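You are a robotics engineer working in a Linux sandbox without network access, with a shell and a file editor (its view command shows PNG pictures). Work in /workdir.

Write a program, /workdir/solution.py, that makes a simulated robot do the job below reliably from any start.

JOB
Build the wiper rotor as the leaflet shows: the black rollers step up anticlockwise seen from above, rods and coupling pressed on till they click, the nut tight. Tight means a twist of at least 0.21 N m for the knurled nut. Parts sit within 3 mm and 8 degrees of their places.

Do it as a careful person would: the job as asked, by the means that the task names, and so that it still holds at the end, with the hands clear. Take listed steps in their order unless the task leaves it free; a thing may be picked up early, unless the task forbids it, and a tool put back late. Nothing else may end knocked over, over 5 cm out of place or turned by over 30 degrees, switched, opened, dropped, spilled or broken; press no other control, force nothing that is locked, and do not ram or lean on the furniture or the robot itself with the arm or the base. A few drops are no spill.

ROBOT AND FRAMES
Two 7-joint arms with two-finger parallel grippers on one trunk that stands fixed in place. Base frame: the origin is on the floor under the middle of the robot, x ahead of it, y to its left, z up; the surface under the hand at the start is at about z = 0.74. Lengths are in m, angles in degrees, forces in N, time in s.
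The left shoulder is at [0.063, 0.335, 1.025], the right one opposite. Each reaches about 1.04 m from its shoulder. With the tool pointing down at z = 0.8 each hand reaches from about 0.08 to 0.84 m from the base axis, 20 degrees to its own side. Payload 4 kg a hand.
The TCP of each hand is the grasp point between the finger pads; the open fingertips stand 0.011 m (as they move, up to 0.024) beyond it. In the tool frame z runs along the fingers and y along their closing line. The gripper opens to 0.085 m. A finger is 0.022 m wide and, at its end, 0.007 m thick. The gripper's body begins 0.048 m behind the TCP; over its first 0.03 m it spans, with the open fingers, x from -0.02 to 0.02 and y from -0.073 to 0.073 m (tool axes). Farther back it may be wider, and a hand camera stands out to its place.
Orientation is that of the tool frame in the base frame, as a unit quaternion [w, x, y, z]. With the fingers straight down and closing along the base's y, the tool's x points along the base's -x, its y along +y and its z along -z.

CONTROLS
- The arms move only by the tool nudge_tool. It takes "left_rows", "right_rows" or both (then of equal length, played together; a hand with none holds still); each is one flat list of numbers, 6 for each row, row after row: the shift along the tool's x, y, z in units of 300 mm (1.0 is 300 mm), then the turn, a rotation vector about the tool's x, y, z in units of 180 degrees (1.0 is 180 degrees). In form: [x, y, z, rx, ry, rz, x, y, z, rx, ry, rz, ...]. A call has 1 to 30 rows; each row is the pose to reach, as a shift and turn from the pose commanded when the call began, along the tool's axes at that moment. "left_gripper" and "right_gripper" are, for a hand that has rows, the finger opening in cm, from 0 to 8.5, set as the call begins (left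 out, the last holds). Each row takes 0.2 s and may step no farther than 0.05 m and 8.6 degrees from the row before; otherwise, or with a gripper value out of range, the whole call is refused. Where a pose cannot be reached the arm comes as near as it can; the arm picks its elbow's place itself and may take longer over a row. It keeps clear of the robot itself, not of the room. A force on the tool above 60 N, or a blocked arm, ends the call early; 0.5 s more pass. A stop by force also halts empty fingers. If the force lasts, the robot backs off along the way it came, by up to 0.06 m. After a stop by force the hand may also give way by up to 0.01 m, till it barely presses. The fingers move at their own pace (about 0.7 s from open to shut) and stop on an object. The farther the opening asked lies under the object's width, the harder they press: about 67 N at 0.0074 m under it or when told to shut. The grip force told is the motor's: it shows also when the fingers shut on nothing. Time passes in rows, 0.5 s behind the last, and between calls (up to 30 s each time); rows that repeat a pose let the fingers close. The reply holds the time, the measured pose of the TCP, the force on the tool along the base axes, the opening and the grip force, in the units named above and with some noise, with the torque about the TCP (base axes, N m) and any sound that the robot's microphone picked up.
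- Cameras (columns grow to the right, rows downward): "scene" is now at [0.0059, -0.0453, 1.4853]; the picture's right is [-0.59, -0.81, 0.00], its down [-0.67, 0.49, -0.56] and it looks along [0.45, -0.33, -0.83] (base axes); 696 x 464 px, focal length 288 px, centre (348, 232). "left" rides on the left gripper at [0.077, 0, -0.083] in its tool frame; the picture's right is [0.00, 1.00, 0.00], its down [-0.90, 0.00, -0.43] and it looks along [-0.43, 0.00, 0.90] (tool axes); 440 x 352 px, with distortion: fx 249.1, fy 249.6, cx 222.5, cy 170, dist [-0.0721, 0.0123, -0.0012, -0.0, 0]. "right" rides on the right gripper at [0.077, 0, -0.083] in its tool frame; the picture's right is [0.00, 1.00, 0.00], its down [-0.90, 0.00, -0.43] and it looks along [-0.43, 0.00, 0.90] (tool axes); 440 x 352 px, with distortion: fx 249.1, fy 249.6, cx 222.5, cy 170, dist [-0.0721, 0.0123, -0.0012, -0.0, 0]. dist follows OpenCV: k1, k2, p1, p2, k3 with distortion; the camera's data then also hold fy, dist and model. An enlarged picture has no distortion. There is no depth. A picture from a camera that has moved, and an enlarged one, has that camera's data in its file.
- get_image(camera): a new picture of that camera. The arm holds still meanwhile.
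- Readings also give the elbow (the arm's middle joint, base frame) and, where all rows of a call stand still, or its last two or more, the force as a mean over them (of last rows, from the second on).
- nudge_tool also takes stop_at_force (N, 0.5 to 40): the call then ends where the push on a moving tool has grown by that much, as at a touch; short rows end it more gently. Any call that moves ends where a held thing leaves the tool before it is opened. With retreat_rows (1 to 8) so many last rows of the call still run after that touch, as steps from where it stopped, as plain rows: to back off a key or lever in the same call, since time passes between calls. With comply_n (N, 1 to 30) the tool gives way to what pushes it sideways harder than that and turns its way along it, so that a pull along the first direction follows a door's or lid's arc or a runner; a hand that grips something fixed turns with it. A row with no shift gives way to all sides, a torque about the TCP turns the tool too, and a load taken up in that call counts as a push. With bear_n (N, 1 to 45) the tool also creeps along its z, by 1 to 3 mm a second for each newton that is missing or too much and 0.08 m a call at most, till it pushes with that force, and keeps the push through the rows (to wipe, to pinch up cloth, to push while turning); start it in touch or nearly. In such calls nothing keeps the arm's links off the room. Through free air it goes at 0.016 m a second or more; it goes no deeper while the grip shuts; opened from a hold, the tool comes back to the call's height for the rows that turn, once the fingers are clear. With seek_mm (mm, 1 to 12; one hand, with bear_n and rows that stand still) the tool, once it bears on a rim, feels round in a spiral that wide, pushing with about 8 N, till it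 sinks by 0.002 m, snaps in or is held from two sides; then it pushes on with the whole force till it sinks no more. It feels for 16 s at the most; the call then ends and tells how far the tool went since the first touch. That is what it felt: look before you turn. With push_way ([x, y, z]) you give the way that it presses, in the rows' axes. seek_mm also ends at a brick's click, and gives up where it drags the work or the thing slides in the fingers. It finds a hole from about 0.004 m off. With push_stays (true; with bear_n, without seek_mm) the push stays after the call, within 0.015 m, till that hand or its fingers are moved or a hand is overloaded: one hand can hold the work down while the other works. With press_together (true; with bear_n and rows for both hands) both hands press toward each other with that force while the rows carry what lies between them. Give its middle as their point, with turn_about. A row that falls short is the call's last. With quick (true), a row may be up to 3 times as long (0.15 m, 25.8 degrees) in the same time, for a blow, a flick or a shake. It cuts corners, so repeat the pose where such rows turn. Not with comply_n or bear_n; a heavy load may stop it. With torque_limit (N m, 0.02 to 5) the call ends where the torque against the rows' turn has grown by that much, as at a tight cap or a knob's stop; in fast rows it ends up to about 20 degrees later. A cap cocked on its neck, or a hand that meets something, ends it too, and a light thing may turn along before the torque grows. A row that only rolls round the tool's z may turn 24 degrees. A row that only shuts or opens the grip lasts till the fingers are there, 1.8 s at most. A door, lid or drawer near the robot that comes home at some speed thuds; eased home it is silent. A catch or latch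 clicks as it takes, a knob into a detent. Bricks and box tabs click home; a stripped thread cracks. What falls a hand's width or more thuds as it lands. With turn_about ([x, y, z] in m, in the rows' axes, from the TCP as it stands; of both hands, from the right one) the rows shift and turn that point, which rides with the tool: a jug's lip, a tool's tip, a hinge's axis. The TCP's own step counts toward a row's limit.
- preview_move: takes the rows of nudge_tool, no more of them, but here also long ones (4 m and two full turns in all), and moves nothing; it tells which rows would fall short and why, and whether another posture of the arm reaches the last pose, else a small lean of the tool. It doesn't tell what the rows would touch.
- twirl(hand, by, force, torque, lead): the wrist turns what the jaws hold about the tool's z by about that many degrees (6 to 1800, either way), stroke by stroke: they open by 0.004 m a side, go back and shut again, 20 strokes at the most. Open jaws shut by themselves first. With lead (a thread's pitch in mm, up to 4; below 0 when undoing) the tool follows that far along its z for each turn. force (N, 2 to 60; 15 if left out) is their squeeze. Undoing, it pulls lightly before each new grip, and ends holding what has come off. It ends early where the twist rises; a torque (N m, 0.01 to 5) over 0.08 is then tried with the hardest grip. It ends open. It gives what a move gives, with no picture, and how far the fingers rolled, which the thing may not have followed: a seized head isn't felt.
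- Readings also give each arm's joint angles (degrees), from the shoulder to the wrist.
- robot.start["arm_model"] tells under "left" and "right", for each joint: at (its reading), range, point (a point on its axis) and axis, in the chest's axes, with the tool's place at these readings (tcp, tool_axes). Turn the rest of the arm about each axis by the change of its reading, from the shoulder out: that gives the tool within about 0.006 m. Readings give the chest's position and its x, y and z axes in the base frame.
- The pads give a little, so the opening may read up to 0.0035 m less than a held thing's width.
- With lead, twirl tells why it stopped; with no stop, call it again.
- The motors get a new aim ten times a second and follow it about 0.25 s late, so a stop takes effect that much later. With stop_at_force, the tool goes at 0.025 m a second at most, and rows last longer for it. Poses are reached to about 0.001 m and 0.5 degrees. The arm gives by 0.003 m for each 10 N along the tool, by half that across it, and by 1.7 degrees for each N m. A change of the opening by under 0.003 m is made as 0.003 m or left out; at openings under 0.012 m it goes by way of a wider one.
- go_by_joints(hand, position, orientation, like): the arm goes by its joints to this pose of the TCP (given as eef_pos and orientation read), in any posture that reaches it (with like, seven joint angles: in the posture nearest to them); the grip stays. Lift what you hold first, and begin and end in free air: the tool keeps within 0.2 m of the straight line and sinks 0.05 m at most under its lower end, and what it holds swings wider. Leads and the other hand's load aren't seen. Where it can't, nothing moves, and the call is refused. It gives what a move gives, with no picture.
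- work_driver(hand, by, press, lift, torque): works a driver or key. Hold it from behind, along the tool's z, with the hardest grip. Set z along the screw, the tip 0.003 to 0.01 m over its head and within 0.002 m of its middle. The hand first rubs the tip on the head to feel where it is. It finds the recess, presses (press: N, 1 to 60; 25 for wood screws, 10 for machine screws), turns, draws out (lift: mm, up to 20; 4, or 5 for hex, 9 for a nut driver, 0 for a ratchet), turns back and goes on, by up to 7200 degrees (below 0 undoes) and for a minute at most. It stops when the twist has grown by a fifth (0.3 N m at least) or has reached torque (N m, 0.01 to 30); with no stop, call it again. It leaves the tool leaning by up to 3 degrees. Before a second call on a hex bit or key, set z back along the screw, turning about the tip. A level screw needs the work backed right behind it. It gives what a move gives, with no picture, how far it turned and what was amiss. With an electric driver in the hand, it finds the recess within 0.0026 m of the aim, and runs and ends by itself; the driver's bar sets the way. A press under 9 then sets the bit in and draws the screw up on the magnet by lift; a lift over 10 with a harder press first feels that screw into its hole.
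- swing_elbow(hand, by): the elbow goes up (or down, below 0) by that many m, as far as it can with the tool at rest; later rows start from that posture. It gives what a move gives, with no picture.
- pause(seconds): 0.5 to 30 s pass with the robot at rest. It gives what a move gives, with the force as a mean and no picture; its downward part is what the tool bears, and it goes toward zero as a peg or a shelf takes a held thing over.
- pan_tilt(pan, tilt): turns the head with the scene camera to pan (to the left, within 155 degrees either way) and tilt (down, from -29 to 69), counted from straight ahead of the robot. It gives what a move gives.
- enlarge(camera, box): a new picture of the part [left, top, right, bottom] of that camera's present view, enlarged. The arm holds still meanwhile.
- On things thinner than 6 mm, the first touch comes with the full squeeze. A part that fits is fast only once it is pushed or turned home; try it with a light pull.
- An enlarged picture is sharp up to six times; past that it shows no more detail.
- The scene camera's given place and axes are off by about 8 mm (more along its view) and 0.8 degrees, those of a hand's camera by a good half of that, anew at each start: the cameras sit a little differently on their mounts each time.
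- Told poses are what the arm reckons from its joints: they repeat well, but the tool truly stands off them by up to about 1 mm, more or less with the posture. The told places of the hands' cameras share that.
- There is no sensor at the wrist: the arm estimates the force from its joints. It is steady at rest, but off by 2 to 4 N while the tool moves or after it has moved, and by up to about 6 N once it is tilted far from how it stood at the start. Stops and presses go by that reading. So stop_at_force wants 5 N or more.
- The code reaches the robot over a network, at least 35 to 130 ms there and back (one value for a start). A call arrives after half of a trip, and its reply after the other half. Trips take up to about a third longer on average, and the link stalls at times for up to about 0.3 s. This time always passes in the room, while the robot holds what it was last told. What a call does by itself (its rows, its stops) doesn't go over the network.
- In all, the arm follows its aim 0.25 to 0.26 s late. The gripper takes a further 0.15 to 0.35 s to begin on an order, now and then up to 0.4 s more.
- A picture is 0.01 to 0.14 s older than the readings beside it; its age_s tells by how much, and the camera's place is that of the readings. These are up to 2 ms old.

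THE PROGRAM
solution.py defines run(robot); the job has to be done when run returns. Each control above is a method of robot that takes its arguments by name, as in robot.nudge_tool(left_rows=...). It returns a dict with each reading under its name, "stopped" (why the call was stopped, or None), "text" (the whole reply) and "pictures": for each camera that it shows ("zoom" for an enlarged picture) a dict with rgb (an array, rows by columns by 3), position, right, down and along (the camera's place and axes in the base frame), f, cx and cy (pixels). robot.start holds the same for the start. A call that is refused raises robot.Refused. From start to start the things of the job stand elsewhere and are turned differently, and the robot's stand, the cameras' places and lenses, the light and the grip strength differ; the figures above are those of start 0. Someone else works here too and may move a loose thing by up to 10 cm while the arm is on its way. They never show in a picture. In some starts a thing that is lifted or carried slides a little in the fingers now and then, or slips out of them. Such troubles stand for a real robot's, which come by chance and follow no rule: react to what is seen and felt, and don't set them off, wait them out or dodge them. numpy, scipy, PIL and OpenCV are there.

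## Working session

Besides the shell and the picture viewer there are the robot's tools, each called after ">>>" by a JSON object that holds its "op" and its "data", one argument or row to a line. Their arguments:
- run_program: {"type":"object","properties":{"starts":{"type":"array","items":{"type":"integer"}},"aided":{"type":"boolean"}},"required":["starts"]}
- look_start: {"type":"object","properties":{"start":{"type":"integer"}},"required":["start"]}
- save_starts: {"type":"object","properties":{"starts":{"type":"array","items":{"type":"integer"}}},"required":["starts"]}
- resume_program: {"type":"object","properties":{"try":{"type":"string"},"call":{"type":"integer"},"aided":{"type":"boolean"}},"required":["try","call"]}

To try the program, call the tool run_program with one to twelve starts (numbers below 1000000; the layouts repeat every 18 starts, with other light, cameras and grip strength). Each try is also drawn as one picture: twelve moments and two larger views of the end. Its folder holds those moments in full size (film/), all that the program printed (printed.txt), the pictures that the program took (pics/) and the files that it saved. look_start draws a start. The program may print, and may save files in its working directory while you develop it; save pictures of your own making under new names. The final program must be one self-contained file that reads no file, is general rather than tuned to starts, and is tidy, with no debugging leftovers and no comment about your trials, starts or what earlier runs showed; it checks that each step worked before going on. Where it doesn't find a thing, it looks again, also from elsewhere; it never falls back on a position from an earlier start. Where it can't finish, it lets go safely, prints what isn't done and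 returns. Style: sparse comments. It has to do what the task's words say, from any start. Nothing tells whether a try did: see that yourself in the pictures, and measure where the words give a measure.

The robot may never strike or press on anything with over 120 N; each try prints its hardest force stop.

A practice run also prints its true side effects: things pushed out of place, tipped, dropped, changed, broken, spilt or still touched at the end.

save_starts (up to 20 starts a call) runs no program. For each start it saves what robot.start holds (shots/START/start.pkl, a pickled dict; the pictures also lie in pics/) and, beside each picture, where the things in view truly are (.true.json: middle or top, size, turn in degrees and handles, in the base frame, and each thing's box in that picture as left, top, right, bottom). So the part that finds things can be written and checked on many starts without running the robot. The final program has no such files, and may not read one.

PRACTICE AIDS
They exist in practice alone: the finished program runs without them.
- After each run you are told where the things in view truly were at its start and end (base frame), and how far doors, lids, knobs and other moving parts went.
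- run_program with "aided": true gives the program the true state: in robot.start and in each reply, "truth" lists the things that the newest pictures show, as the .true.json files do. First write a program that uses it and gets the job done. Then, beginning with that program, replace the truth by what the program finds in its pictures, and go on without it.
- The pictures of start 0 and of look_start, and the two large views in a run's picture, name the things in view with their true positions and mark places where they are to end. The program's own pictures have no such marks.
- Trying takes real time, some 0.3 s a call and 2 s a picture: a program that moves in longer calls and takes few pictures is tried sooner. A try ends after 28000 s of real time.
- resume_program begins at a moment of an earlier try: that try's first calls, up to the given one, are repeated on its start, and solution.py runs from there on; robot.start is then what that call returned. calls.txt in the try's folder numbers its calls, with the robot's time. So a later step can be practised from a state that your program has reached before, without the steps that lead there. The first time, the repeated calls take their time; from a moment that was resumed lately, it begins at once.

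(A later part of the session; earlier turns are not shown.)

```bash
cd /workdir && cat src/f_job.py
```

```text
# ---------------------------------------------------------------- the job

HOVER = 22.0
DRAG = 30.0
TIGHT = 0.21
TRIM_SPREAD = vec(3.5, 3.5, 9, 0.5, 0.5, 0.5)
SCANS = [[(320, -170), (470, -170), (620, -170)],
         [(600, 30), (450, 30), (300, 30), (300, -330), (450, -330), (600, -330)]]


class Seat:
    """A place on the rotor: where the part's foot ends, and the height at which it first engages."""

    def __init__(self, name, kind, foot, entry):
        self.name, self.kind, self.foot, self.entry = name, kind, foot, entry
        self.rise = entry - foot[2]


def seats():
    """All the seats, in the leaflet's order; the sockets are counted anticlockwise."""
    rod_top = ROD_FOOT + ROD.height
    out = [Seat(f'guide rod {name}', ROD, s + ROD_FOOT * UP, SOCKET_TOP) for name, s in zip('ABC', SOCKETS)]
    out += [Seat(f'thrust ring on rod {name}', RING, s + SOCKET_TOP * UP, rod_top) for name, s in zip('ABC', SOCKETS)]
    stacks = [SOCKET_TOP + RING.height] * 3
    for layer in range(3):
        for k, (name, s) in enumerate(zip('ABC', SOCKETS)):
            kind = BLACK if k == layer else WHITE
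            out.append(Seat(f'{kind.label} in layer {layer + 1} of rod {name}', kind, s + stacks[k] * UP, rod_top))
            stacks[k] += kind.height
    height = SHOULDER
    for kind in (SPIDER, DISH, NUT):
        out.append(Seat(kind.label, kind, height * UP, SHAFT_TOP))
        height += kind.height
    return out + [Seat(COUPLING.label, COUPLING, COUPLING_FOOT * UP, SHAFT_TOP)]


class Strokes:
    """Turns the nut clockwise in strokes; between them the fingers go back open."""

    def __init__(self, job, seat):
        self.job, self.hand, self.seat = job, job.hand, seat
        self.tilt, self.first, self.length = job.plan_strokes(seat)
        self.foot, self.turned = job.rotor(seat.foot), 0.0

    def pose(self, push=0.0):
        height = max(0.0, RUN_DOWN - self.job.wound) * THREAD_PITCH / 360
        return grasp_pose(NUT, self.foot + (height - push) * UP, self.first - self.turned, self.tilt)

    def follow(self, rows, **options):
        if self.hand.play(rows, onward=True, **options):
            raise Trouble('a stroke on the nut was cut short')

    def release(self):
        for _ in range(2):
            if self.hand.opening < NUT.width + 6:
                self.follow([self.pose()] * 3, grip=NUT.width + 10)

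    def take(self):
        self.release()
        self.foot, self.turned = self.job.rotor(self.seat.foot), 0.0
        self.follow(eased(sweep(self.hand.aim, self.pose())))
        self.hand.grip(0)
        if abs(self.hand.opening - NUT.width) > 4:
            self.hand.grip(NUT.width + 10)
            raise Trouble('the fingers did not close on the nut')

    def turn(self, by, push):
        """Turns on, aiming push mm too low so as to bear down; returns the twist that is felt."""
        if not 0 < self.turned <= self.length - by + 0.1:
            self.take()
        rows, count = [], int(np.ceil(by / 8))
        for _ in range(count):
            self.turned += by / count
            self.job.wound += by / count
            rows.append(self.pose(push))
        self.follow(rows)
        return self.hand.torque[2]


class Job:
    def __init__(self, robot):
        self.robot = robot
        self.hand, self.spare = Hand(robot, 'right'), Hand(robot, 'left')
        self.rotor = self.rack = self.leaflet = None
        self.held = None      # its pose is in the tool's frame
        self.parts, self.fitted = [], []
        self.done = 0
        self.slot = None      # where the last rod stood
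        self.lost = None      # the spot over which a part last slipped out
        self.upset = False    # whether anything may have fallen over
        self.missed = []      # tool poses that did not work out
        self.bumps = []       # where the fingertips came down on something unknown
        self.barren = []      # where a missing part was looked for in vain
        self.vain = 0         # how often no part could be had
        self.wound = 0.0      # how far the nut has been turned

    # -- what is where

    def built(self, without=None):
        shapes = [seat.kind.shape.at(*seat.foot) for seat in self.fitted if seat is not without]
        return sum(shapes, DISC + BOSSES + SHAFT)

    def screens(self, without=None):
        out = [(self.built(without), self.rotor)] if self.rotor else []
        out += [(RACK, self.rack)] if self.rack else []
        return out + ([(self.held.kind.shape, self.hand.tool * self.held.pose)] if self.held else [])

    def cloud(self, without=None):
        out = [np.zeros((0, 3))] + self.bumps + [part.points for part in self.parts if part is not without]
        if self.rotor:
            out.append(self.rotor(self.built().tops()))
        if self.rack:
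            out += [self.rack(RACK.tops()), self.rack(LOGGER), self.leaflet(LEAFLET)]
        return np.vstack(out)

    def wall(self):
        return self.rack.p[1] + WALL if self.rack else -480.0

    def boxes(self, grip=None):
        """The room that the hand takes with what it holds, now and at the opening grip."""
        boxes = gripper_boxes(self.hand.opening)
        if grip:
            boxes = np.concatenate([boxes, gripper_boxes(grip)[7:]])
        if self.held:
            points = self.held.pose(self.held.kind.hull)
            boxes = np.concatenate([boxes, [(points.min(0), points.max(0))]])
        return boxes

    def left_over(self, kind):
        return kind.count - sum(seat.kind is kind for seat in self.fitted) - bool(self.held and self.held.kind is kind)

    # -- getting about

    def above_shaft(self, tool):
        least = BENCH + SHAFT_TOP + 14 + extent(tool.R, gripper_boxes(self.hand.opening))[2]
        return tool.shifted(UP * max(0.0, least - tool.p[2]))

    def travel(self, goal, grip=None, high=False):
        """Up, over everything and down; if high, the whole way lies above the shaft, wherever the rotor may be now."""
        hand = self.hand
        room = self.boxes(grip), self.cloud(), self.wall(), self.above_shaft(goal).p[2] if high else 0
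        first, *poses = route(hand.tool, goal, *room)
        stopped = None
        if norm(first.p - hand.tool.p) > 3 or abs((grip or hand.opening) - hand.opening) > 3:
            stopped = hand.go(first, 0.8, grip=grip)
        while poses and not stopped:
            last = longest_leg(hand, poses, *room)
            try:
                stopped = hand.jump(poses[last])
            except self.robot.Refused:
                last = min(last, 5)
                stopped = hand.play(eased([hand.tool] + poses[:last + 1], 0.8))
                hand.raise_elbow(self.wall())
            del poses[:last + 1]
        if not stopped and (norm(goal.p - hand.tool.p) > 6 or norm(turn_of(goal.R.T @ hand.tool.R)) > 2):
            stopped = hand.go(goal, 0.8)
        if stopped:
            raise Trouble('the move was cut short')
        if norm(hand.tool.p - goal.p) > 8 or norm(turn_of(goal.R.T @ hand.tool.R)) > 8:
            self.missed.append(goal)
            raise Trouble('the hand fell short of its goal')

    def carry(self, goal):
        """Keeps the held part low over the mat until it is near the rotor."""
        away = (self.hand.tool.p - self.rotor.p) * (1, 1, 0)
        height = 50 + extent(goal.R, self.boxes())[2]
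        low = Pose(self.rotor.p + away * min(1, 215 / norm(away)) + height * UP, goal.R)
        cost, short = self.crowding(low, self.boxes(), self.cloud(), 0)
        if cost < np.inf and not short and self.hand.tool.p[2] < low.p[2] + 20:
            self.travel(low)
        self.travel(goal, high=True)

    def lift(self, height):
        self.hand.go(within_reach(self.hand.tool.shifted(height * UP)), 0.5)

    def crowding(self, tool, boxes, cloud, rise, spare=3):
        """The cost of a tool pose that is reached from rise above, and how far short of it the hand has to stop."""
        cost = strain(tool, spare) + strain(tool.shifted(rise * UP), spare)
        if cost == np.inf or tool.p[1] - extent(tool.R, boxes)[1] < self.wall() + spare - 3:
            return np.inf, 0.0
        cost += sum(8 for pose in self.missed if norm(pose.p - tool.p) < 120 and norm(pose.R - tool.R) < 0.6)
        short, roomy = (max(0.0, lowest(tool, boxes, cloud, margin) - tool.p[2]) for margin in (3, 9))
        return cost + short / 25 + min(roomy - short, 25) / 10, short

    def viewpoint(self, target, distance, roll, tilt):
        """A tool pose above the shaft's height from which the camera looks at target, or None."""
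        R = tool_axes(outward(target) + roll, tilt)
        tool = within_reach(self.above_shaft(Pose(target - distance * R @ MOUNT.R[:, 2] - R @ MOUNT.p, R)))
        cost, short = self.crowding(tool, self.boxes(), self.cloud(), 0)
        return tool if cost < 7 and not short else None

    # -- looking round

    def survey(self, spots):
        views = []
        for x, y in spots:
            self.travel(within_reach(Pose((x, y, BENCH + 380), tool_axes(180, -8))), None if self.held else 85)
            views += [self.hand.snap(box) for box in ([0, 0, 250, 200], [190, 0, 440, 200])]
        return views

    def find_rotor(self, views):
        support, pose = max((sight_rotor(view, self.built()) for view in views), key=lambda f: f[0])
        if support > 0.5:
            self.rotor = upright(pose.p, self.rotor.yaw + wrap(pose.yaw - self.rotor.yaw, 120)) if self.rotor else pose
        return support > 0.5

    def find_rack(self, views):
        score, pose = max((sight_rack(view) for view in views), key=lambda f: f[0])
        if score > 0.55:
            self.rack, self.leaflet = pose, sight_leaflet(views, pose)
        return score > 0.55

    def measure_rotor(self, play, searches, least=0.5):
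        """The view from where the hand is and the rotor's pose in it, or None; play is how far the camera may be off.

        The searches (turns, reach) are tried till one fits well.
        """
        built, screens = self.built(), self.screens()[1:]
        view = self.hand.look(self.rotor(DISC.tops()), 8 + 3 * play)
        ray, step, best = self.rotor.p - view.eye.p, 0.7 + play / 10, (least, None)
        for yaws, reach in searches:
            shifts = np.vstack([level_grid(reach, step) + 3 * k * ray / norm(ray) for k in range(1 - play, play)])
            pose = view.search(built, [self.rotor * upright((0, 0, 0), yaw) for yaw in yaws], shifts, step, screens)
            pose = fit([view], built, pose, (3, 3, play, 0, 0, 2), screens=screens)
            if view.support(marks(built), pose, screens) > 0.4:
                best = max(best, (view.support(built, pose, screens), (view, pose)), key=price)
            if best[0] > 0.65:
                break
        return best[1]

    def see_rotor(self, play=1):
        near = 5 + 2 * play
        sighting = self.measure_rotor(play, [([0], near), (range(-30, 31, 2), near), (range(-6, 7, 2), 21)])
        if sighting:
            return sighting
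        if self.find_rotor([self.hand.snap([0, 0, *FRAME])]) or any(self.find_rotor(self.survey(s)) for s in SCANS):
            raise Trouble('the rotor is not where it was')
        raise GiveUp('the rotor cannot be found')

    def take_stock(self, views):
        """Lists the loose parts that stand on the mat; returns whether all were seen."""
        kinds = [kind for kind in LOOSE if self.left_over(kind)]
        sightings = [(part, view) for view in views for part in sight_parts(view, kinds) if self.on_mat(part)]
        self.parts = [part for part in self.parts if part.kind is ROD and not part.rest]
        for part in sorted(distinct(sightings, self.screens()), key=lambda p: -p.merit):
            if self.upset or self.missing(part.kind, 0) > 0:
                self.parts.append(part)
        return not any(self.missing(kind) > 0 for kind in kinds)

    def on_mat(self, part):
        return self.leaflet.local(part.middle)[:2].min() < 0

    def missing(self, kind, merit=0.57):
        return self.left_over(kind) - sum(part.kind is kind and part.merit > merit for part in self.parts)

    def look_round(self):
        """Finds the rotor and the loose parts anew; what may have fallen is looked at closely."""
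        known, views = [part for part in self.parts if not part.rest], []
        for spots in SCANS:
            views += self.survey(spots)
            self.find_rotor(views)
            if self.take_stock(views) and not self.upset:
                return
        seen, self.parts = self.parts, []
        for part in seen:
            stayed = any(old.kind is part.kind and norm(old.middle - part.middle) < 8 for old in known)
            if part.merit > 0.57 and (stayed or not self.upset):
                self.parts.append(part)
        if self.missing(ROD) > 0 and self.sighted(ROD, upright(self.slot), self.screens()):
            self.enter(Part(ROD, upright(self.slot)))
        for kind in [ROD] + LOOSE:
            if self.missing(kind) > 0:
                self.search(kind, views, [part for part in seen if part.kind is kind and part not in self.parts])

    def enter(self, part):
        if part and all(norm(part.middle - other.middle) > 12 for other in self.parts):
            self.parts.append(part)

    def guesses(self, kind, views, standing):
        """Whatever looks like a missing part of this kind, the likeliest first."""
        def doubt(part):
            at = self.rack.local(part.middle)
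            outside = ((at < WORK_AREA[0]) | (at > WORK_AREA[1])).any()
            return 0.4 * outside + 0.5 * (abs(at[1] - TAPE) < 12 and kind.colour is YELLOW)

        def rank(part):
            return doubt(part) - part.merit + 0.6 * sum(norm(part.middle - p) < 25 for p in self.barren)

        screens = self.screens() + [part.screen for part in self.parts]
        fallen = [(p, view) for view in views for p in sight_fallen(view, kind, screens) if self.on_mat(p)]
        found = distinct(fallen, screens * (kind is not ROD))
        if kind is not ROD:
            found += [p for view in views for p in blotches(view, kind, screens) if self.on_mat(p) and not doubt(p)]
        elif self.lost is not None:
            found.append(Part(ROD, upright(self.lost), 0.6))
        return sorted(found + standing, key=rank)

    def search(self, kind, views, standing):
        tried = []
        for guess in self.guesses(kind, views, standing):
            if self.missing(kind) > 0 and len(tried) < 8 and all(norm(guess.middle - p) > 20 for p in tried):
                part = self.examine(guess)
                tried.append((part or guess).middle)
                self.barren += [guess.middle] * (not part)
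                self.enter(part)
        for part in standing:
            if self.missing(kind, 0) > 0 and not (kind.keyed and self.upset):
                self.enter(part)

    def examine(self, part):
        """The part as it rests, from close looks from several sides, of which one may be blocked; or None."""
< truncated lines 313-604 >
...  return True
        return (part.kind is not ROD or part.rest) and self.drag(part)

    def drag(self, part):
        """Draws a part that cannot be gripped out from where it is; returns whether there is a way to."""
        hand, path = self.hand, self.choose_drag(part)
        if not path:
            return False
        start, end = path
        hand.grip(0)
        self.travel(start.shifted(30 * UP))
        hand.go(start.shifted(-9 * UP), stop_at_force=6)
        press = (max(hand.tool.p[2], start.p[2]) - 4 - start.p[2]) * UP
        hand.play(eased([hand.tool, start.shifted(press), end.shifted(press)], 0.15))
        self.lift(40)
        part.pose, self.upset, self.bumps = part.pose.shifted(0.7 * (end.p - start.p)), True, []
        self.review(part)
        return True

    def pick(self, part, tool, gap=GAP):
        """Takes the part with the tool at about that pose, and lifts it."""
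        hand, kind = self.hand, part.kind
        width = kind.width_at(tool.inverse() * part.pose)
        depth = part.points[:, 2].max() - tool((0, 0, tip_reach(width)))[2]
        self.travel(tool.shifted(UP * (depth + 25)), grip=width + gap)
        if part.standing:
            tool = tool.shifted(self.pinpoint(part))
            hand.go(tool.shifted(UP * (depth + 5)))
        hand.go(tool, stop_at_force=9)
        if hand.tool.p[2] < tool.p[2] + 2.5:
            hand.grip(0)
        else:
            half = hand.opening / 2 + 4
            self.bumps += [hand.tool((0, y, tip_reach(hand.opening) - 3)) for y in (-half, half)]
        self.parts.remove(part)
        if not width - 4.5 < hand.opening < width + 2.5:
            hand.grip(width + gap)
            self.lift(50)
            self.parts += [part] * (kind is ROD and part.standing)
            self.missed.append(tool)
            self.upset = True
            self.look_round()
            raise Trouble(f'the fingers did not get hold of the {kind.label}')
        hand.heard, self.bumps, grip = '', [], hand.tool.inverse() * part.pose
        aside = 0 if kind is SPIDER and part.rest else grip(kind.height / 2 * UP)[1]
        self.held = Part(kind, grip.shifted((0, -aside, 0)), merit=part.standing)
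        self.lift(45 if kind is ROD else 25)
        self.confirm_hold()

    def pinpoint(self, part):
        """Measures a standing part from close above; returns how far off it was thought to be."""
        kind, shape, before = part.kind, part.kind.shape, part.pose
        screens, tops = self.screens(), before(shape.tops())
        view = self.hand.look(np.vstack([tops, tops - min(60, kind.height) * UP]), 16)
        pose = view.search(shape, [upright(before.p, before.yaw)], level_grid(10, 0.7), 0.7, screens)
        pose = fit([view], shape, pose, (2, 2, 0.7, 0, 0, 4), screens=screens)
        if view.support(shape, pose, screens) < (0.58 if has_colour(view, kind, pose) else 0.8):
            self.parts.remove(part)
            self.upset |= kind is SPIDER
            self.look_round()
            raise Trouble(f'the {kind.label} is not where it was')
        part.pose = pose if kind is SPIDER else upright(pose.p, self.hand.tool.yaw + 180)
        if kind is ROD:
            self.slot = pose.p
        return pose.p - before.p

    def put_down(self, rests=(0, 90, 180)):
        """Leaves the held part on a free spot, in the first of the rests that the grip allows."""
        hand, kind = self.hand, self.held.kind
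        for rest in rests:
            racked = kind is ROD and rest == 0
            tool = self.choose_slot(self.held.pose) if racked else self.choose_landing(rest)
            if tool:
                break
        else:
            raise GiveUp(f'there is no place for the {kind.label}')
        self.travel(tool.shifted(UP * (25 + RACK_TOP * racked)))
        hand.go(tool, stop_at_force=6)
        if racked and hand.tool.p[2] > tool.p[2] + 15:
            hand.bear(8, seek_mm=4)
        self.confirm_hold()
        left = Part(kind, hand.tool * self.held.pose)
        yaw = bearing(left.pose.R[:, 2]) if rest else left.pose.yaw
        hand.let_go(kind.width_at(self.held.pose) + GAP)
        self.held, self.upset = None, True
        self.parts.append(Part(kind, kind.at_rest(vec(*left.middle[:2], BENCH), yaw, rest)))
        self.lift(50)

    def holding(self):
        return self.hand.opening > self.held.kind.width_at(self.held.pose) - 5

    def confirm_hold(self):
        if not self.holding():
            raise Trouble(f'the {self.held.kind.label} has left the fingers')

    def see_held(self, widely=False):
        """Measures how the part sits in the fingers; returns how well the picture bears that out."""
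        kind, shape = self.held.kind, self.held.kind.shape
        view = self.hand.look((self.hand.tool * self.held.pose)(kind.hull), 22 if widely else 12)
        last = view.tool * self.held.pose
        if kind is SPIDER:
            last = view.search(shape, [last * upright((0, 0, 0), a) for a in range(-24, 25, 2)], level_grid(2, 1), 2)
        spread = (2, 2, 2, 3, 3, 4) if kind is SPIDER else (2, 0.5, 2, 0.5, 3, 0)
        pose = fit([view], shape, last, spread)
        if widely:
            pivot, needed = view.tool((0, 0, 12)), view.support(shape, pose) + 0.05
            turned = [Pose(pivot, turn(a * view.tool.R[:, 1])) * last.shifted(-pivot) for a in np.arange(-24, 25, 1.5)]
            for across in (0, -4, 4):
                shifts = grid(last.R[:, 2], view.tool.R[:, 1], 24, 1, 0.5) + across * view.tool.R[:, 0]
                other = fit([view], shape, view.search(shape, turned, shifts, 0.7), spread)
                if view.support(shape, other) > needed:
                    pose, needed = other, view.support(shape, other) + 0.05
        support = view.support(shape, pose)
        if support > (0.45 if widely else 0.72):
            self.held.pose = view.tool.inverse() * pose
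        return support

    def inspect(self):
        """Measures the held part beside the rotor, with the mat behind it."""
        tool = self.hand.tool
        asides = [within_reach(tool.shifted(120 * heading(bearing(tool.R[:, 1]) + a))) for a in (0, 180, -40, 220)]
        for aside in sorted(asides, key=lambda t: round(self.crowding(t, self.boxes(), self.cloud(), 0)[0] / 3, 0))[:2]:
            self.travel(aside, high=True)
            if self.see_held(widely=True) > 0.45:
                return
        raise Trouble(f'the {self.held.kind.label} cannot be made out in the fingers')

    # -- fitting

    def gap(self, seat):
        """How far the held part's foot is above its seat."""
        return self.rotor.local(self.hand.tool(self.held.pose.p))[2] - seat.foot[2]

    def line_up(self, seat):
        """Brings the held part to just above where it engages; returns its yaw there and how far it will slide."""
        inspected = False
        for _ in range(5):
            cost, yaw, short = self.placing(self.held.pose, seat, self.cloud(), spare=0)
            if cost == np.inf:
                self.put_down()
                raise Trouble(f'the {seat.kind.label} cannot be fitted with this grip')
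            planned = self.seated(seat, yaw, self.held.pose, seat.rise + HOVER)
            self.carry(within_reach(self.above_shaft(planned)))
            self.rotor = self.see_rotor()[1]
            if not inspected and (self.held.merit < 1 or self.see_held() <= 0.72):
                self.inspect()
                inspected = True
                continue
            change = planned.inverse() * self.seated(seat, yaw, self.held.pose, seat.rise + HOVER)
            if norm(change.p) < 5 and norm(turn_of(change.R)) < 3:
                goal = self.seated(seat, yaw, self.held.pose, seat.rise + 4)
                self.hand.play(eased([self.hand.tool, goal.shifted(12 * UP), goal], 0.5))
                self.confirm_hold()
                return yaw, short
        raise Trouble(f'the {seat.kind.label} keeps shifting in the fingers')

    def insert(self, seat):
        """Lowers the held part onto the rotor; rods and coupling are pressed till they click."""
        hand, kind = self.hand, seat.kind
        yaw, short = self.line_up(seat)
        self.held.merit = 0
        goal = self.seated(seat, yaw, self.held.pose, short or -4)
        engaged = max(short + 3, {ROD: 8, SPIDER: 7, NUT: 14, COUPLING: 10}.get(kind, seat.rise - 12))
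        for _ in range(2):
            if self.gap(seat) > engaged:
                hand.go(goal, stop_at_force=7)
        if kind is COUPLING:
            self.press(kind, 10)
        if self.gap(seat) > engaged and kind is SPIDER:
            self.press(kind, 6)
            hand.bear(6)
        elif self.gap(seat) > engaged:
            hand.bear(8, seek_mm=4)
        self.confirm_hold()
        if self.gap(seat) > engaged:
            hand.unload()
            self.lift(seat.rise + HOVER + 10 - self.gap(seat))
            raise Trouble(f'the {kind.label} did not go on')
        if kind is ROD:
            self.press_home(kind)
        hand.let_go(kind.width + 10)
        self.held = None
        self.fitted.append(seat)

    def press(self, kind, force):
        """Bears down; twisting to and fro keeps the coupling from jamming and lets the spider's eyes find the rods."""
        twists = (-6, -12, -6, 0, 6, 12, 6, 0) * (kind in (SPIDER, COUPLING))
        self.hand.bear(force, [upright(self.rotor.p, a) * self.hand.tool.shifted(-self.rotor.p) for a in twists])

    def press_home(self, kind):
        """Presses harder and harder, unless the fingers slide; returns whether it clicked."""
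        start = self.hand.tool.p[2]
        for force in (14, 19, 25, 31, 38, 44):
            if not self.clicked() and self.hand.tool.p[2] > start - (7 if self.held else 14):
                self.press(kind, force)
        return self.clicked()

    def clicked(self):
        return 'snap' in self.hand.heard or 'click' in self.hand.heard

    def press_top(self, seat):
        """Presses on the part's top with the shut fingertips, which cannot slip as the pads may."""
        hand, kind = self.hand, seat.kind
        touch = self.choose_press(seat)
        self.withdraw()
        hand.grip(0)
        self.travel(touch.shifted(20 * UP))
        hand.go(touch, stop_at_force=7)
        clicked = self.press_home(kind)
        hand.unload()
        self.lift(30)
        hand.grip(kind.width + 20)
        if not clicked:
            raise Trouble(f'the {kind.label} did not click')

    def rotor_spin(self):
        """How far the rotor has been turned clockwise since it was last measured."""
        before, sighting = self.rotor, self.measure_rotor(1, [(range(-30, 5, 2), 7)], 0.62)
        if sighting:
            self.rotor = sighting[1]
        return wrap(before.yaw - self.rotor.yaw)

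    def tighten(self, seat):
        """Turns the nut till it takes the rotor, pressed onto the mat, along or the pads slip on it."""
        self.withdraw()
        strokes = Strokes(self, seat)
        self.travel(strokes.pose(-35), grip=NUT.width + 10)
        self.rotor, self.hand.aim = self.see_rotor()[1], self.hand.tool
        idle, twists, dragging, twist = [], [], [], 0.0
        while self.wound + strokes.length < RUN_DOWN - 250:
            idle.append(strokes.turn(strokes.length, 2))
            if self.rotor_spin() > 20:
                break
        while twist < 1.2 * TIGHT and self.wound < RUN_DOWN + 1500 and len(dragging) < 8:
            twists.append(strokes.turn(10, min(6 + 1.5 * len(dragging), 12)) - np.median(idle or [0]))
            if self.rotor_spin() > 3:
                dragging.append(twists[-1])
            twist = max(np.mean(dragging[-3:]) if len(dragging) > 1 else 0,
                        np.mean(twists[-6:]) if len(twists) > 5 else 0)
        strokes.release()
        strokes.follow(eased([self.hand.aim, strokes.pose(-12)]))
        if twist < TIGHT:
            raise GiveUp('the nut does not come tight')
        print(f'The nut took a twist of about {twist:.2f} N m.')

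    def withdraw(self):
        if self.hand.gripping:
            self.hand.let_go(self.hand.opening + 10)
        fingers = gripper_boxes(self.hand.opening)[7:11]
        fingers[:, 0, 1] = fingers[:, 0, 1].min()
        self.lift(max(25.0, lowest(self.hand.tool, fingers, self.cloud(), 8) - self.hand.tool.p[2]))

    def check(self, seat):
        if self.sighted(seat.kind, self.rotor * upright(seat.foot), self.screens(without=seat)):
            return
        self.fitted.remove(seat)
        self.upset = True
        self.look_round()
        if self.missing(seat.kind) <= 0:
            raise Trouble(f'the {seat.kind.label} is not on its seat')
        print(f'{seat.name}: it went on, but cannot be made out')
        self.fitted.append(seat)

    def trace_loss(self, seat):
        """Finds a part that has slipped out; over its seat it may have slid into place."""
        kind, pose = seat.kind, self.rotor * upright(seat.foot)
        self.lost = vec(*self.hand.tool(self.held.pose.p)[:2], BENCH)
        self.held, self.upset, self.barren = None, True, []
        self.hand.grip(kind.width + 10)
        if norm((self.lost - pose.p)[:2]) < 40:
            self.fitted.append(seat)
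            self.withdraw()
            if self.sighted(kind, pose, self.screens(without=seat), {ROD: 6, NUT: 14, COUPLING: 6}.get(kind, 0)):
                return
            self.fitted.remove(seat)
        self.look_round()

    def fit_part(self, seat):
        if self.held and not self.holding():
            self.trace_loss(seat)
        if seat not in self.fitted:
            if not self.held:
                self.fetch(seat)
            self.insert(seat)
        if seat.kind is NUT:
            self.tighten(seat)
        if seat.kind in (ROD, COUPLING) and not self.clicked():
            self.press_top(seat)
        self.withdraw()
        self.check(seat)

    # -- the whole job

    def insist(self, name, step, *arguments):
        for _ in range(10):
            try:
                return step(*arguments)
            except (Trouble, self.robot.Refused) as trouble:
                print(f'{name}: {trouble}')
        raise GiveUp(f'{name} keeps failing')

    def stand_back(self):
        """Puts down whatever is held and takes the hand out of the way."""
        if self.held and self.holding():
            self.put_down()
        self.held = None
        self.withdraw()
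        self.travel(within_reach(self.above_shaft(self.hand.tool).shifted(60 * UP)), grip=85)

    def build(self):
        self.prepare()
        for seat in seats():
            self.insist(seat.name, self.fit_part, seat)
            self.done += 1


def run(robot):
    job = Job(robot)
    try:
        job.build()
        print('The rotor is built.')
    except Exception as reason:
        print(f'Stopped: {reason}. Not done:', ', '.join(seat.name for seat in seats()[job.done:]))
    try:
        job.stand_back()
    except Exception as reason:
        print(f'The hand stays where it is: {reason}.')
```

```bash
cd /workdir && sed -n 310,606p src/f_job.py
```

```text
    def examine(self, part):
        """The part as it rests, from close looks from several sides, of which one may be blocked; or None."""
        screens, views, rolls = self.screens() + [p.screen for p in self.parts if p is not part], [], []
        for roll in (0, -70, 70, -35, 35, -110, 110, -145, 145):
            places = [self.viewpoint(part.middle, 250, roll, tilt) for tilt in (10, -5, -25)]
            places = [p for p in places if p and not screened(screens, part.middle[None], p(MOUNT.p))[0]]
            if places and len(views) < 3 and all(abs(roll - other) > 60 for other in rolls):
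                self.travel(places[0], high=True)
                views.append(self.hand.look(part.points, 25))
                rolls.append(roll)
        for unhidden in [views] * bool(views) + list(combinations(views, 2)) * (len(views) > 2):
            found = identify(unhidden, part, screens)
            if found:
                return Part(part.kind, found.pose)
        return None

    def sighted(self, kind, pose, screens, rise=0):
        """Whether such a part stands at pose, or up to rise higher; it is looked for from several sides if need be."""
        shape = kind.shape
        if kind not in (ROD, COUPLING):
            shape = Shape(shape.rims[:2], cores=shape.walls + shape.cores)
        tops = pose(circle(0, 0, kind.height + rise + 1, kind.width / 2, 12)[0])
        places = [self.hand.tool] * (norm((self.hand.tool.p - pose.p)[:2]) < 70)
        places += [self.viewpoint(tops.mean(0), 230, roll, -5) for roll in (0, -50, -100, 50, 100, -140)]
        for place in [p for p in places if p and screened(screens, tops, p(MOUNT.p)).mean() < 0.45][:3]:
            if place is not self.hand.tool:
                self.travel(place, high=True)
            view = self.hand.look(tops, 16 + rise)
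            near = view.search(shape, [pose], np.arange(rise + 1)[:, None] * UP, 1, screens)
            found = fit([view], shape, near, (0.7, 0.7, 3, 0, 0, 0), screens=screens)
            level = abs(found.p[2] - near.p[2]) < 6
            if level and view.support(shape, found, screens) > 0.55 and has_colour(view, kind, found):
                return True
        return False

    def calibrate(self):
        """Finds how the camera sits on its mount from pictures of the rotor's disc."""
        sightings = []
        for roll, tilt in ((-100, -20), (-50, 8), (0, -28), (50, 8), (100, -20),
                           (20, -10), (-30, -15), (-70, 0), (-130, 0)):
            goal = self.viewpoint(self.rotor.p + 12 * UP, 320, roll, tilt)
            if goal and len(sightings) < 5:
                self.travel(goal, high=True)
                sightings.append(self.see_rotor(8))
        if len(sightings) < 2:
            raise GiveUp('the rotor is out of reach')
        views, poses = zip(*sightings)

        def misfit(x):
            gaps = [view.told.varied(x[:6])(view.eye.local(pose.p)) - x[6:] for view, pose in zip(views, poses)]
            return np.r_[2 * np.ravel(gaps), x[:6] / TRIM_SPREAD, x[8] - BENCH]

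        x = least_squares(misfit, np.r_[np.zeros(6), self.rotor.p]).x
        rotor, trim = fit(views, self.built(), upright(x[6:], poses[0].yaw), (5, 5, 1, 0, 0, 3),
                          trim=x[:6], trim_spread=TRIM_SPREAD)
        if min(view.support(self.built(), rotor, slack=1.5) for view in views) < 0.6:
            self.rotor = poses[-1]
            raise Trouble('the pictures of the rotor do not agree')
        self.rotor, self.hand.trim = rotor, trim
        self.hand.find_mount(views)

    def prepare(self):
        self.spare.go(Pose((400, 400, BENCH + 380), tool_axes(30)))
        home = Pose((430, -170, BENCH + 380), tool_axes(190, -8))
        try:
            self.hand.jump(home)
        except self.robot.Refused:
            self.travel(home, high=True)
        views = []
        for spots in SCANS:
            views += self.survey(spots)
            if self.find_rotor(views) and self.find_rack(views):
                break
        else:
            raise GiveUp('the rotor or the rod rack cannot be found')
        self.parts = [Part(ROD, upright(self.rack(slot))) for slot in RACK_SLOTS]
        first = self.rotor
        self.insist('calibrating the camera', self.calibrate)
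        for view in views:
            view.eye = view.told.varied(self.hand.trim)
        self.find_rack(views)
        self.parts = [Part(ROD, upright(self.rack(slot))) for slot in RACK_SLOTS]
        self.slot = self.parts[0].pose.p
        if norm(self.rotor.p - first.p) > 20 or not self.take_stock(views):
            self.look_round()

    # -- choosing grips

    def seated(self, seat, yaw, grip, rise=0.0):
        return self.rotor * upright(seat.foot + rise * UP, yaw) * grip.inverse()

    def placing(self, grip, seat, cloud, spare=3):
        """For a part held at grip: the cost of the best way onto its seat, its yaw there and how far it slides."""
        kind = seat.kind
        boxes, built = gripper_boxes(kind.width + 10), self.built()
        rise = seat.rise + HOVER
        heights = (seat.rise + 2, rise + kind.height / 2, rise + kind.height, kind.height + 2)
        watched = np.vstack([circle(*(seat.foot + z * UP), 9, 4)[0] for z in heights])
        options = [(np.inf, 0, 0.0)]
        for yaw in range(0, 360, 120 if kind is SPIDER else 10 if spare else 5):
            tool = self.seated(seat, yaw, grip)
            cost, short = self.crowding(tool, boxes, cloud, rise, spare)
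            if cost < np.inf and tool.lean > 137 and short <= kind.slide * (1 if spare else 1.1):
                eye = self.rotor.local(tool(MOUNT.p)) + rise * UP
                cost += 10 * built.hides(watched, eye).mean()
                if kind is ROD:
                    cost += 0.6 * (1 - np.cos(np.radians(bearing(eye - seat.foot) - bearing(seat.foot))))
                options.append((cost, yaw, short))
        return min(options)

    def plan_strokes(self, seat):
        """The tilt, first yaw and length of the strokes that turn the nut."""
        foot, boxes, cloud = self.rotor(seat.foot), gripper_boxes(NUT.width + 10), self.cloud()
        yaws, options = outward(foot) + np.arange(150, -151, -10), [(np.inf, 0, 0, 0)]
        for tilt in TILTS[:9]:
            costs = [self.crowding(grasp_pose(NUT, foot, yaw, tilt), boxes, cloud, 35) for yaw in yaws]
            costs = [np.inf if short else cost for cost, short in costs]
            options += [(max(costs[i:i + n + 1]) + abs(tilt) / 6 + 36 / n, tilt, yaws[i], 10 * n)
                        for n in (4, 6, 8, 10, 12) for i in range(len(yaws) - n)]
        if min(options)[0] == np.inf:
            raise GiveUp('there is no room to turn the nut')
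        return min(options)[1:]

    def choose_grasp(self, part, seat):
        """The cost and tool pose of the grip that best suits both the part's place and its seat."""
        kind, cloud, built = part.kind, self.cloud(without=part), self.built()
        boxes, top = open_boxes(kind.width), self.rotor.local(part.pose.p + kind.height * UP)[None]
        flat = part.pose.yaw + 15 if kind is SPIDER else 0      # held by its corners, the twelve-sided hub may turn
        best = (np.inf, None)
        for tilt in TILTS:
            onward = None
            for yaw in YAWS if abs(tilt) / 12 < best[0] else ():
                tool = grasp_pose(kind, part.pose.p, flat + yaw, tilt)
                cost, short = self.crowding(tool, boxes, cloud, 55)
                cost += abs(tilt) / 12 + 0.1 * (tilt > 0) + 3 * (kind is SPIDER and yaw % 30 > 0)
                if short > 0 or cost >= best[0]:
                    continue
                cost += 3 * built.hides(top, self.rotor.local(tool(MOUNT.p) + 45 * UP))[0]
                if onward is None or kind is SPIDER:
                    onward = self.placing(tool.inverse() * part.pose, seat, cloud)[0]
                best = min(best, (cost + onward, tool), key=price)
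        return best

    def choose_turn(self, part, seat):
        """For a fallen part: the cost and tool pose of a grip that lets it be turned to its next rest, and its pose."""
        kind, cloud, options = part.kind, self.cloud(without=part), [(np.inf, None, None)]
        for way in [part] if kind.keyed else [part, part.reversed()]:
            for yaw, tilt in product(turning_yaws(way), LEANS):
                tool = fallen_grasp(way, yaw, tilt)
                grip, onward = tool.inverse() * way.pose, np.inf
                cost, short = self.crowding(tool, open_boxes(kind.width_at(grip)), cloud, 55)
                if cost == np.inf or short:
                    continue
                if kind is not ROD:
                    onward = min([c for c, _ in landings(kind, grip, part.next_rest)], default=np.inf)
                elif tilt < -45 and grip.R[0, 2] < 0:
                    onward = min(self.placing(grip, seat, cloud)[0], 10 if self.choose_slot(grip) else np.inf)
                options.append((cost + abs(tilt) / 15 + onward, tool, way.pose))
        return min(options, key=price)

    def choose_shift(self, part):
        """The tool pose, gap and part's pose of the best grip that gets at the part, if narrowly; or None."""
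        cloud, best = self.cloud(without=part), (np.inf, None)
        for first, tool, gap, pose in any_grips(part):
            if first < best[0]:
                boxes = open_boxes(part.kind.width_at(tool.inverse() * pose), gap) + [[1.5], [-1.5]]
                cost, short = self.crowding(tool, boxes, cloud, 55)
                best = min(best, (np.inf if short else first + cost, (tool, gap, pose)), key=price)
        return best[1]

    def choose_drag(self, part):
        """The tool poses between which the shut fingertips, set on the part's top, draw it into the open; or None."""
        points, cloud, best = part.points, self.cloud(without=part), (np.inf, None)
        top = points[points[:, 2] > points[:, 2].max() - 1].mean(0)
        beside = cloud[cloud[:, 2] > points[:, 2].min() + 4]
        boxes = gripper_boxes(0) + [[2], [-2]]

        def room(way):
            path = part.middle + np.linspace(5, DRAG, 6)[:, None] * way
            return np.minimum(distance(path, beside), path[:, 1] - self.wall() + 10).mean()

        way = max(map(heading, YAWS), key=room)
        for ahead, side, tilt, yaw in product((0, 0.3 * part.kind.width), (0, -20, 20), range(-45, 46, 15), YAWS):
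            R, cost = tool_axes(yaw, tilt) @ turn([side, 0, 0]), ahead + abs(side) / 10 + abs(tilt) / 30
            start = Pose(top + ahead * way - R @ (11 * np.sign(tilt), 7 * np.sign(side), tip_reach(0)), R)
            path = start, start.shifted(DRAG * way)
            for tool in path:
                more, short = self.crowding(tool, boxes, cloud, 30, spare=0) if cost < best[0] else (0, 0)
                cost += np.inf if short else more
            best = min(best, (cost, path), key=price)
        return best[1]

    def choose_landing(self, rest):
        """The tool pose that leaves the held part on a free spot in that rest, handy for the next grip; or None."""
        kind, grip, cloud = self.held.kind, self.held.pose, self.cloud()
        boxes, spots = open_boxes(kind.width_at(grip)), self.rack(SPOTS)
        room = distance(spots, cloud) - kind.width / 2
        costs = np.linalg.norm(spots - self.hand.tool.p, axis=1) / 200 + np.maximum(0, 60 - room) / 20
        best = (np.inf, None)
        for first, landing in landings(kind, grip, rest)[:3]:
            for i in np.argsort(costs):
                for yaw in range(0, 360, 20) if room[i] > 20 and first + costs[i] < best[0] else ():
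                    tool = upright(spots[i], yaw) * landing
                    part = Part(kind, tool * grip)
                    cost, short = self.crowding(tool, boxes, cloud, 55)
                    cost += first + costs[i]
                    if short or cost >= best[0] or distance(part.points, cloud).min() < 20:
                        continue
                    if rest:
                        way = bearing(part.pose.R[:, 2])
                        grips = [(way, -55)] + [(way + 180, 30)] * (kind is not ROD)
                        if kind is SPIDER:
                            grips = [(way, -55) for way in turning_yaws(part, [0])]
                        onward = [self.crowding(fallen_grasp(part, *g), boxes, cloud, 55) for g in grips]
                        cost += min([c for c, short in onward if not short], default=20)
                    best = min(best, (cost, tool), key=price)
        return best[1]

    def choose_press(self, seat):
        """The tool pose, as upright as may be, with the shut fingertips on top of the fitted part."""
        top, cloud, options = self.rotor(seat.foot + seat.kind.height * UP), self.cloud(), []
        for tilt, yaw in product(TILTS, YAWS):
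            R = tool_axes(yaw, tilt)
            tool = Pose(top - R @ (11 * np.sign(tilt) * (seat.kind is COUPLING), 0, tip_reach(0)), R)
            cost, short = self.crowding(tool.shifted(10 * UP), gripper_boxes(0), cloud, 10, spare=0)
            options.append((cost + short + abs(tilt) / 6 + norm(R - self.hand.tool.R), tool))
        return min(options, key=price)[1]

    def choose_slot(self, grip):
        """The tool pose that stands a rod held at grip back in the rack, or None."""
        tools, cloud = [upright(self.slot, yaw) * grip.inverse() for yaw in YAWS], self.cloud()
        costs = [self.crowding(tool, open_boxes(ROD.width), cloud, 55) for tool in tools]
        costs = [np.inf if short or grip.lean < 137 else cost for cost, short in costs]
        return tools[np.argmin(costs)] if min(costs) < np.inf else None

    # -- picking

    def fetch(self, seat):
        """Picks up a part for the seat; one that has fallen over or is hemmed in is seen to first."""
        looked = False
        for _ in range(10):
            parts = sorted((p for p in self.parts if p.kind is seat.kind), key=lambda p: norm(p.pose.p - self.rotor.p))
            best = (np.inf,)
            for part in parts:
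                if part.standing and best[0] > 6:
                    best = min(best, (*self.choose_grasp(part, seat), part), key=price)
            if best[0] < np.inf:
                return self.pick(best[2], best[1])
            if not any(self.make_room(part) if part.standing else self.turn_over(part, seat) for part in parts):
                if looked:
                    break
                self.look_round()
                looked = True
            if self.held:
                return
        self.vain += 1
        raise (Trouble if self.vain < 4 else GiveUp)(f'no {seat.kind.label} is to be had')

    def review(self, part):
        """Takes a close look at a listed part; returns its new entry, or None if it isn't there."""
        found = self.examine(part)
        self.parts.remove(part)
        self.parts += [found] * bool(found)
        return found

    def turn_over(self, fallen, seat):
        """Turns a fallen part to its next rest (a rod stays in the hand); returns whether it could."""
        part = self.review(fallen)
        if not part or part.standing:
            return bool(part)
        cost, tool, pose = self.choose_turn(part, seat)
        if cost == np.inf or part.askew:
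            return self.make_room(part)
        part.pose = pose
        self.pick(part, tool)
        if part.kind is not ROD:
            self.put_down((part.next_rest, part.rest))
        if part.kind is SPIDER:
            self.review(self.parts[-1])
        return True

    def make_room(self, part):
        """Moves the part, or else a neighbour that hems it in, to a freer spot; returns whether any could be moved."""
        def apart(other):
            return -1 if other is part else distance(other.points, part.points).min()

        for other in sorted((p for p in self.parts if apart(p) < 60 and (p.kind is not ROD or p.rest)), key=apart):
            other = other if other is part or other.standing else self.review(other)
            grip = other and self.choose_shift(other)
            if grip:
                tool, gap, other.pose = grip
                self.pick(other, tool, gap)
                self.put_down((90,) if other.kind is ROD else (0, 90, 180))
                return True
        return (part.kind is not ROD or part.rest) and self.drag(part)
```

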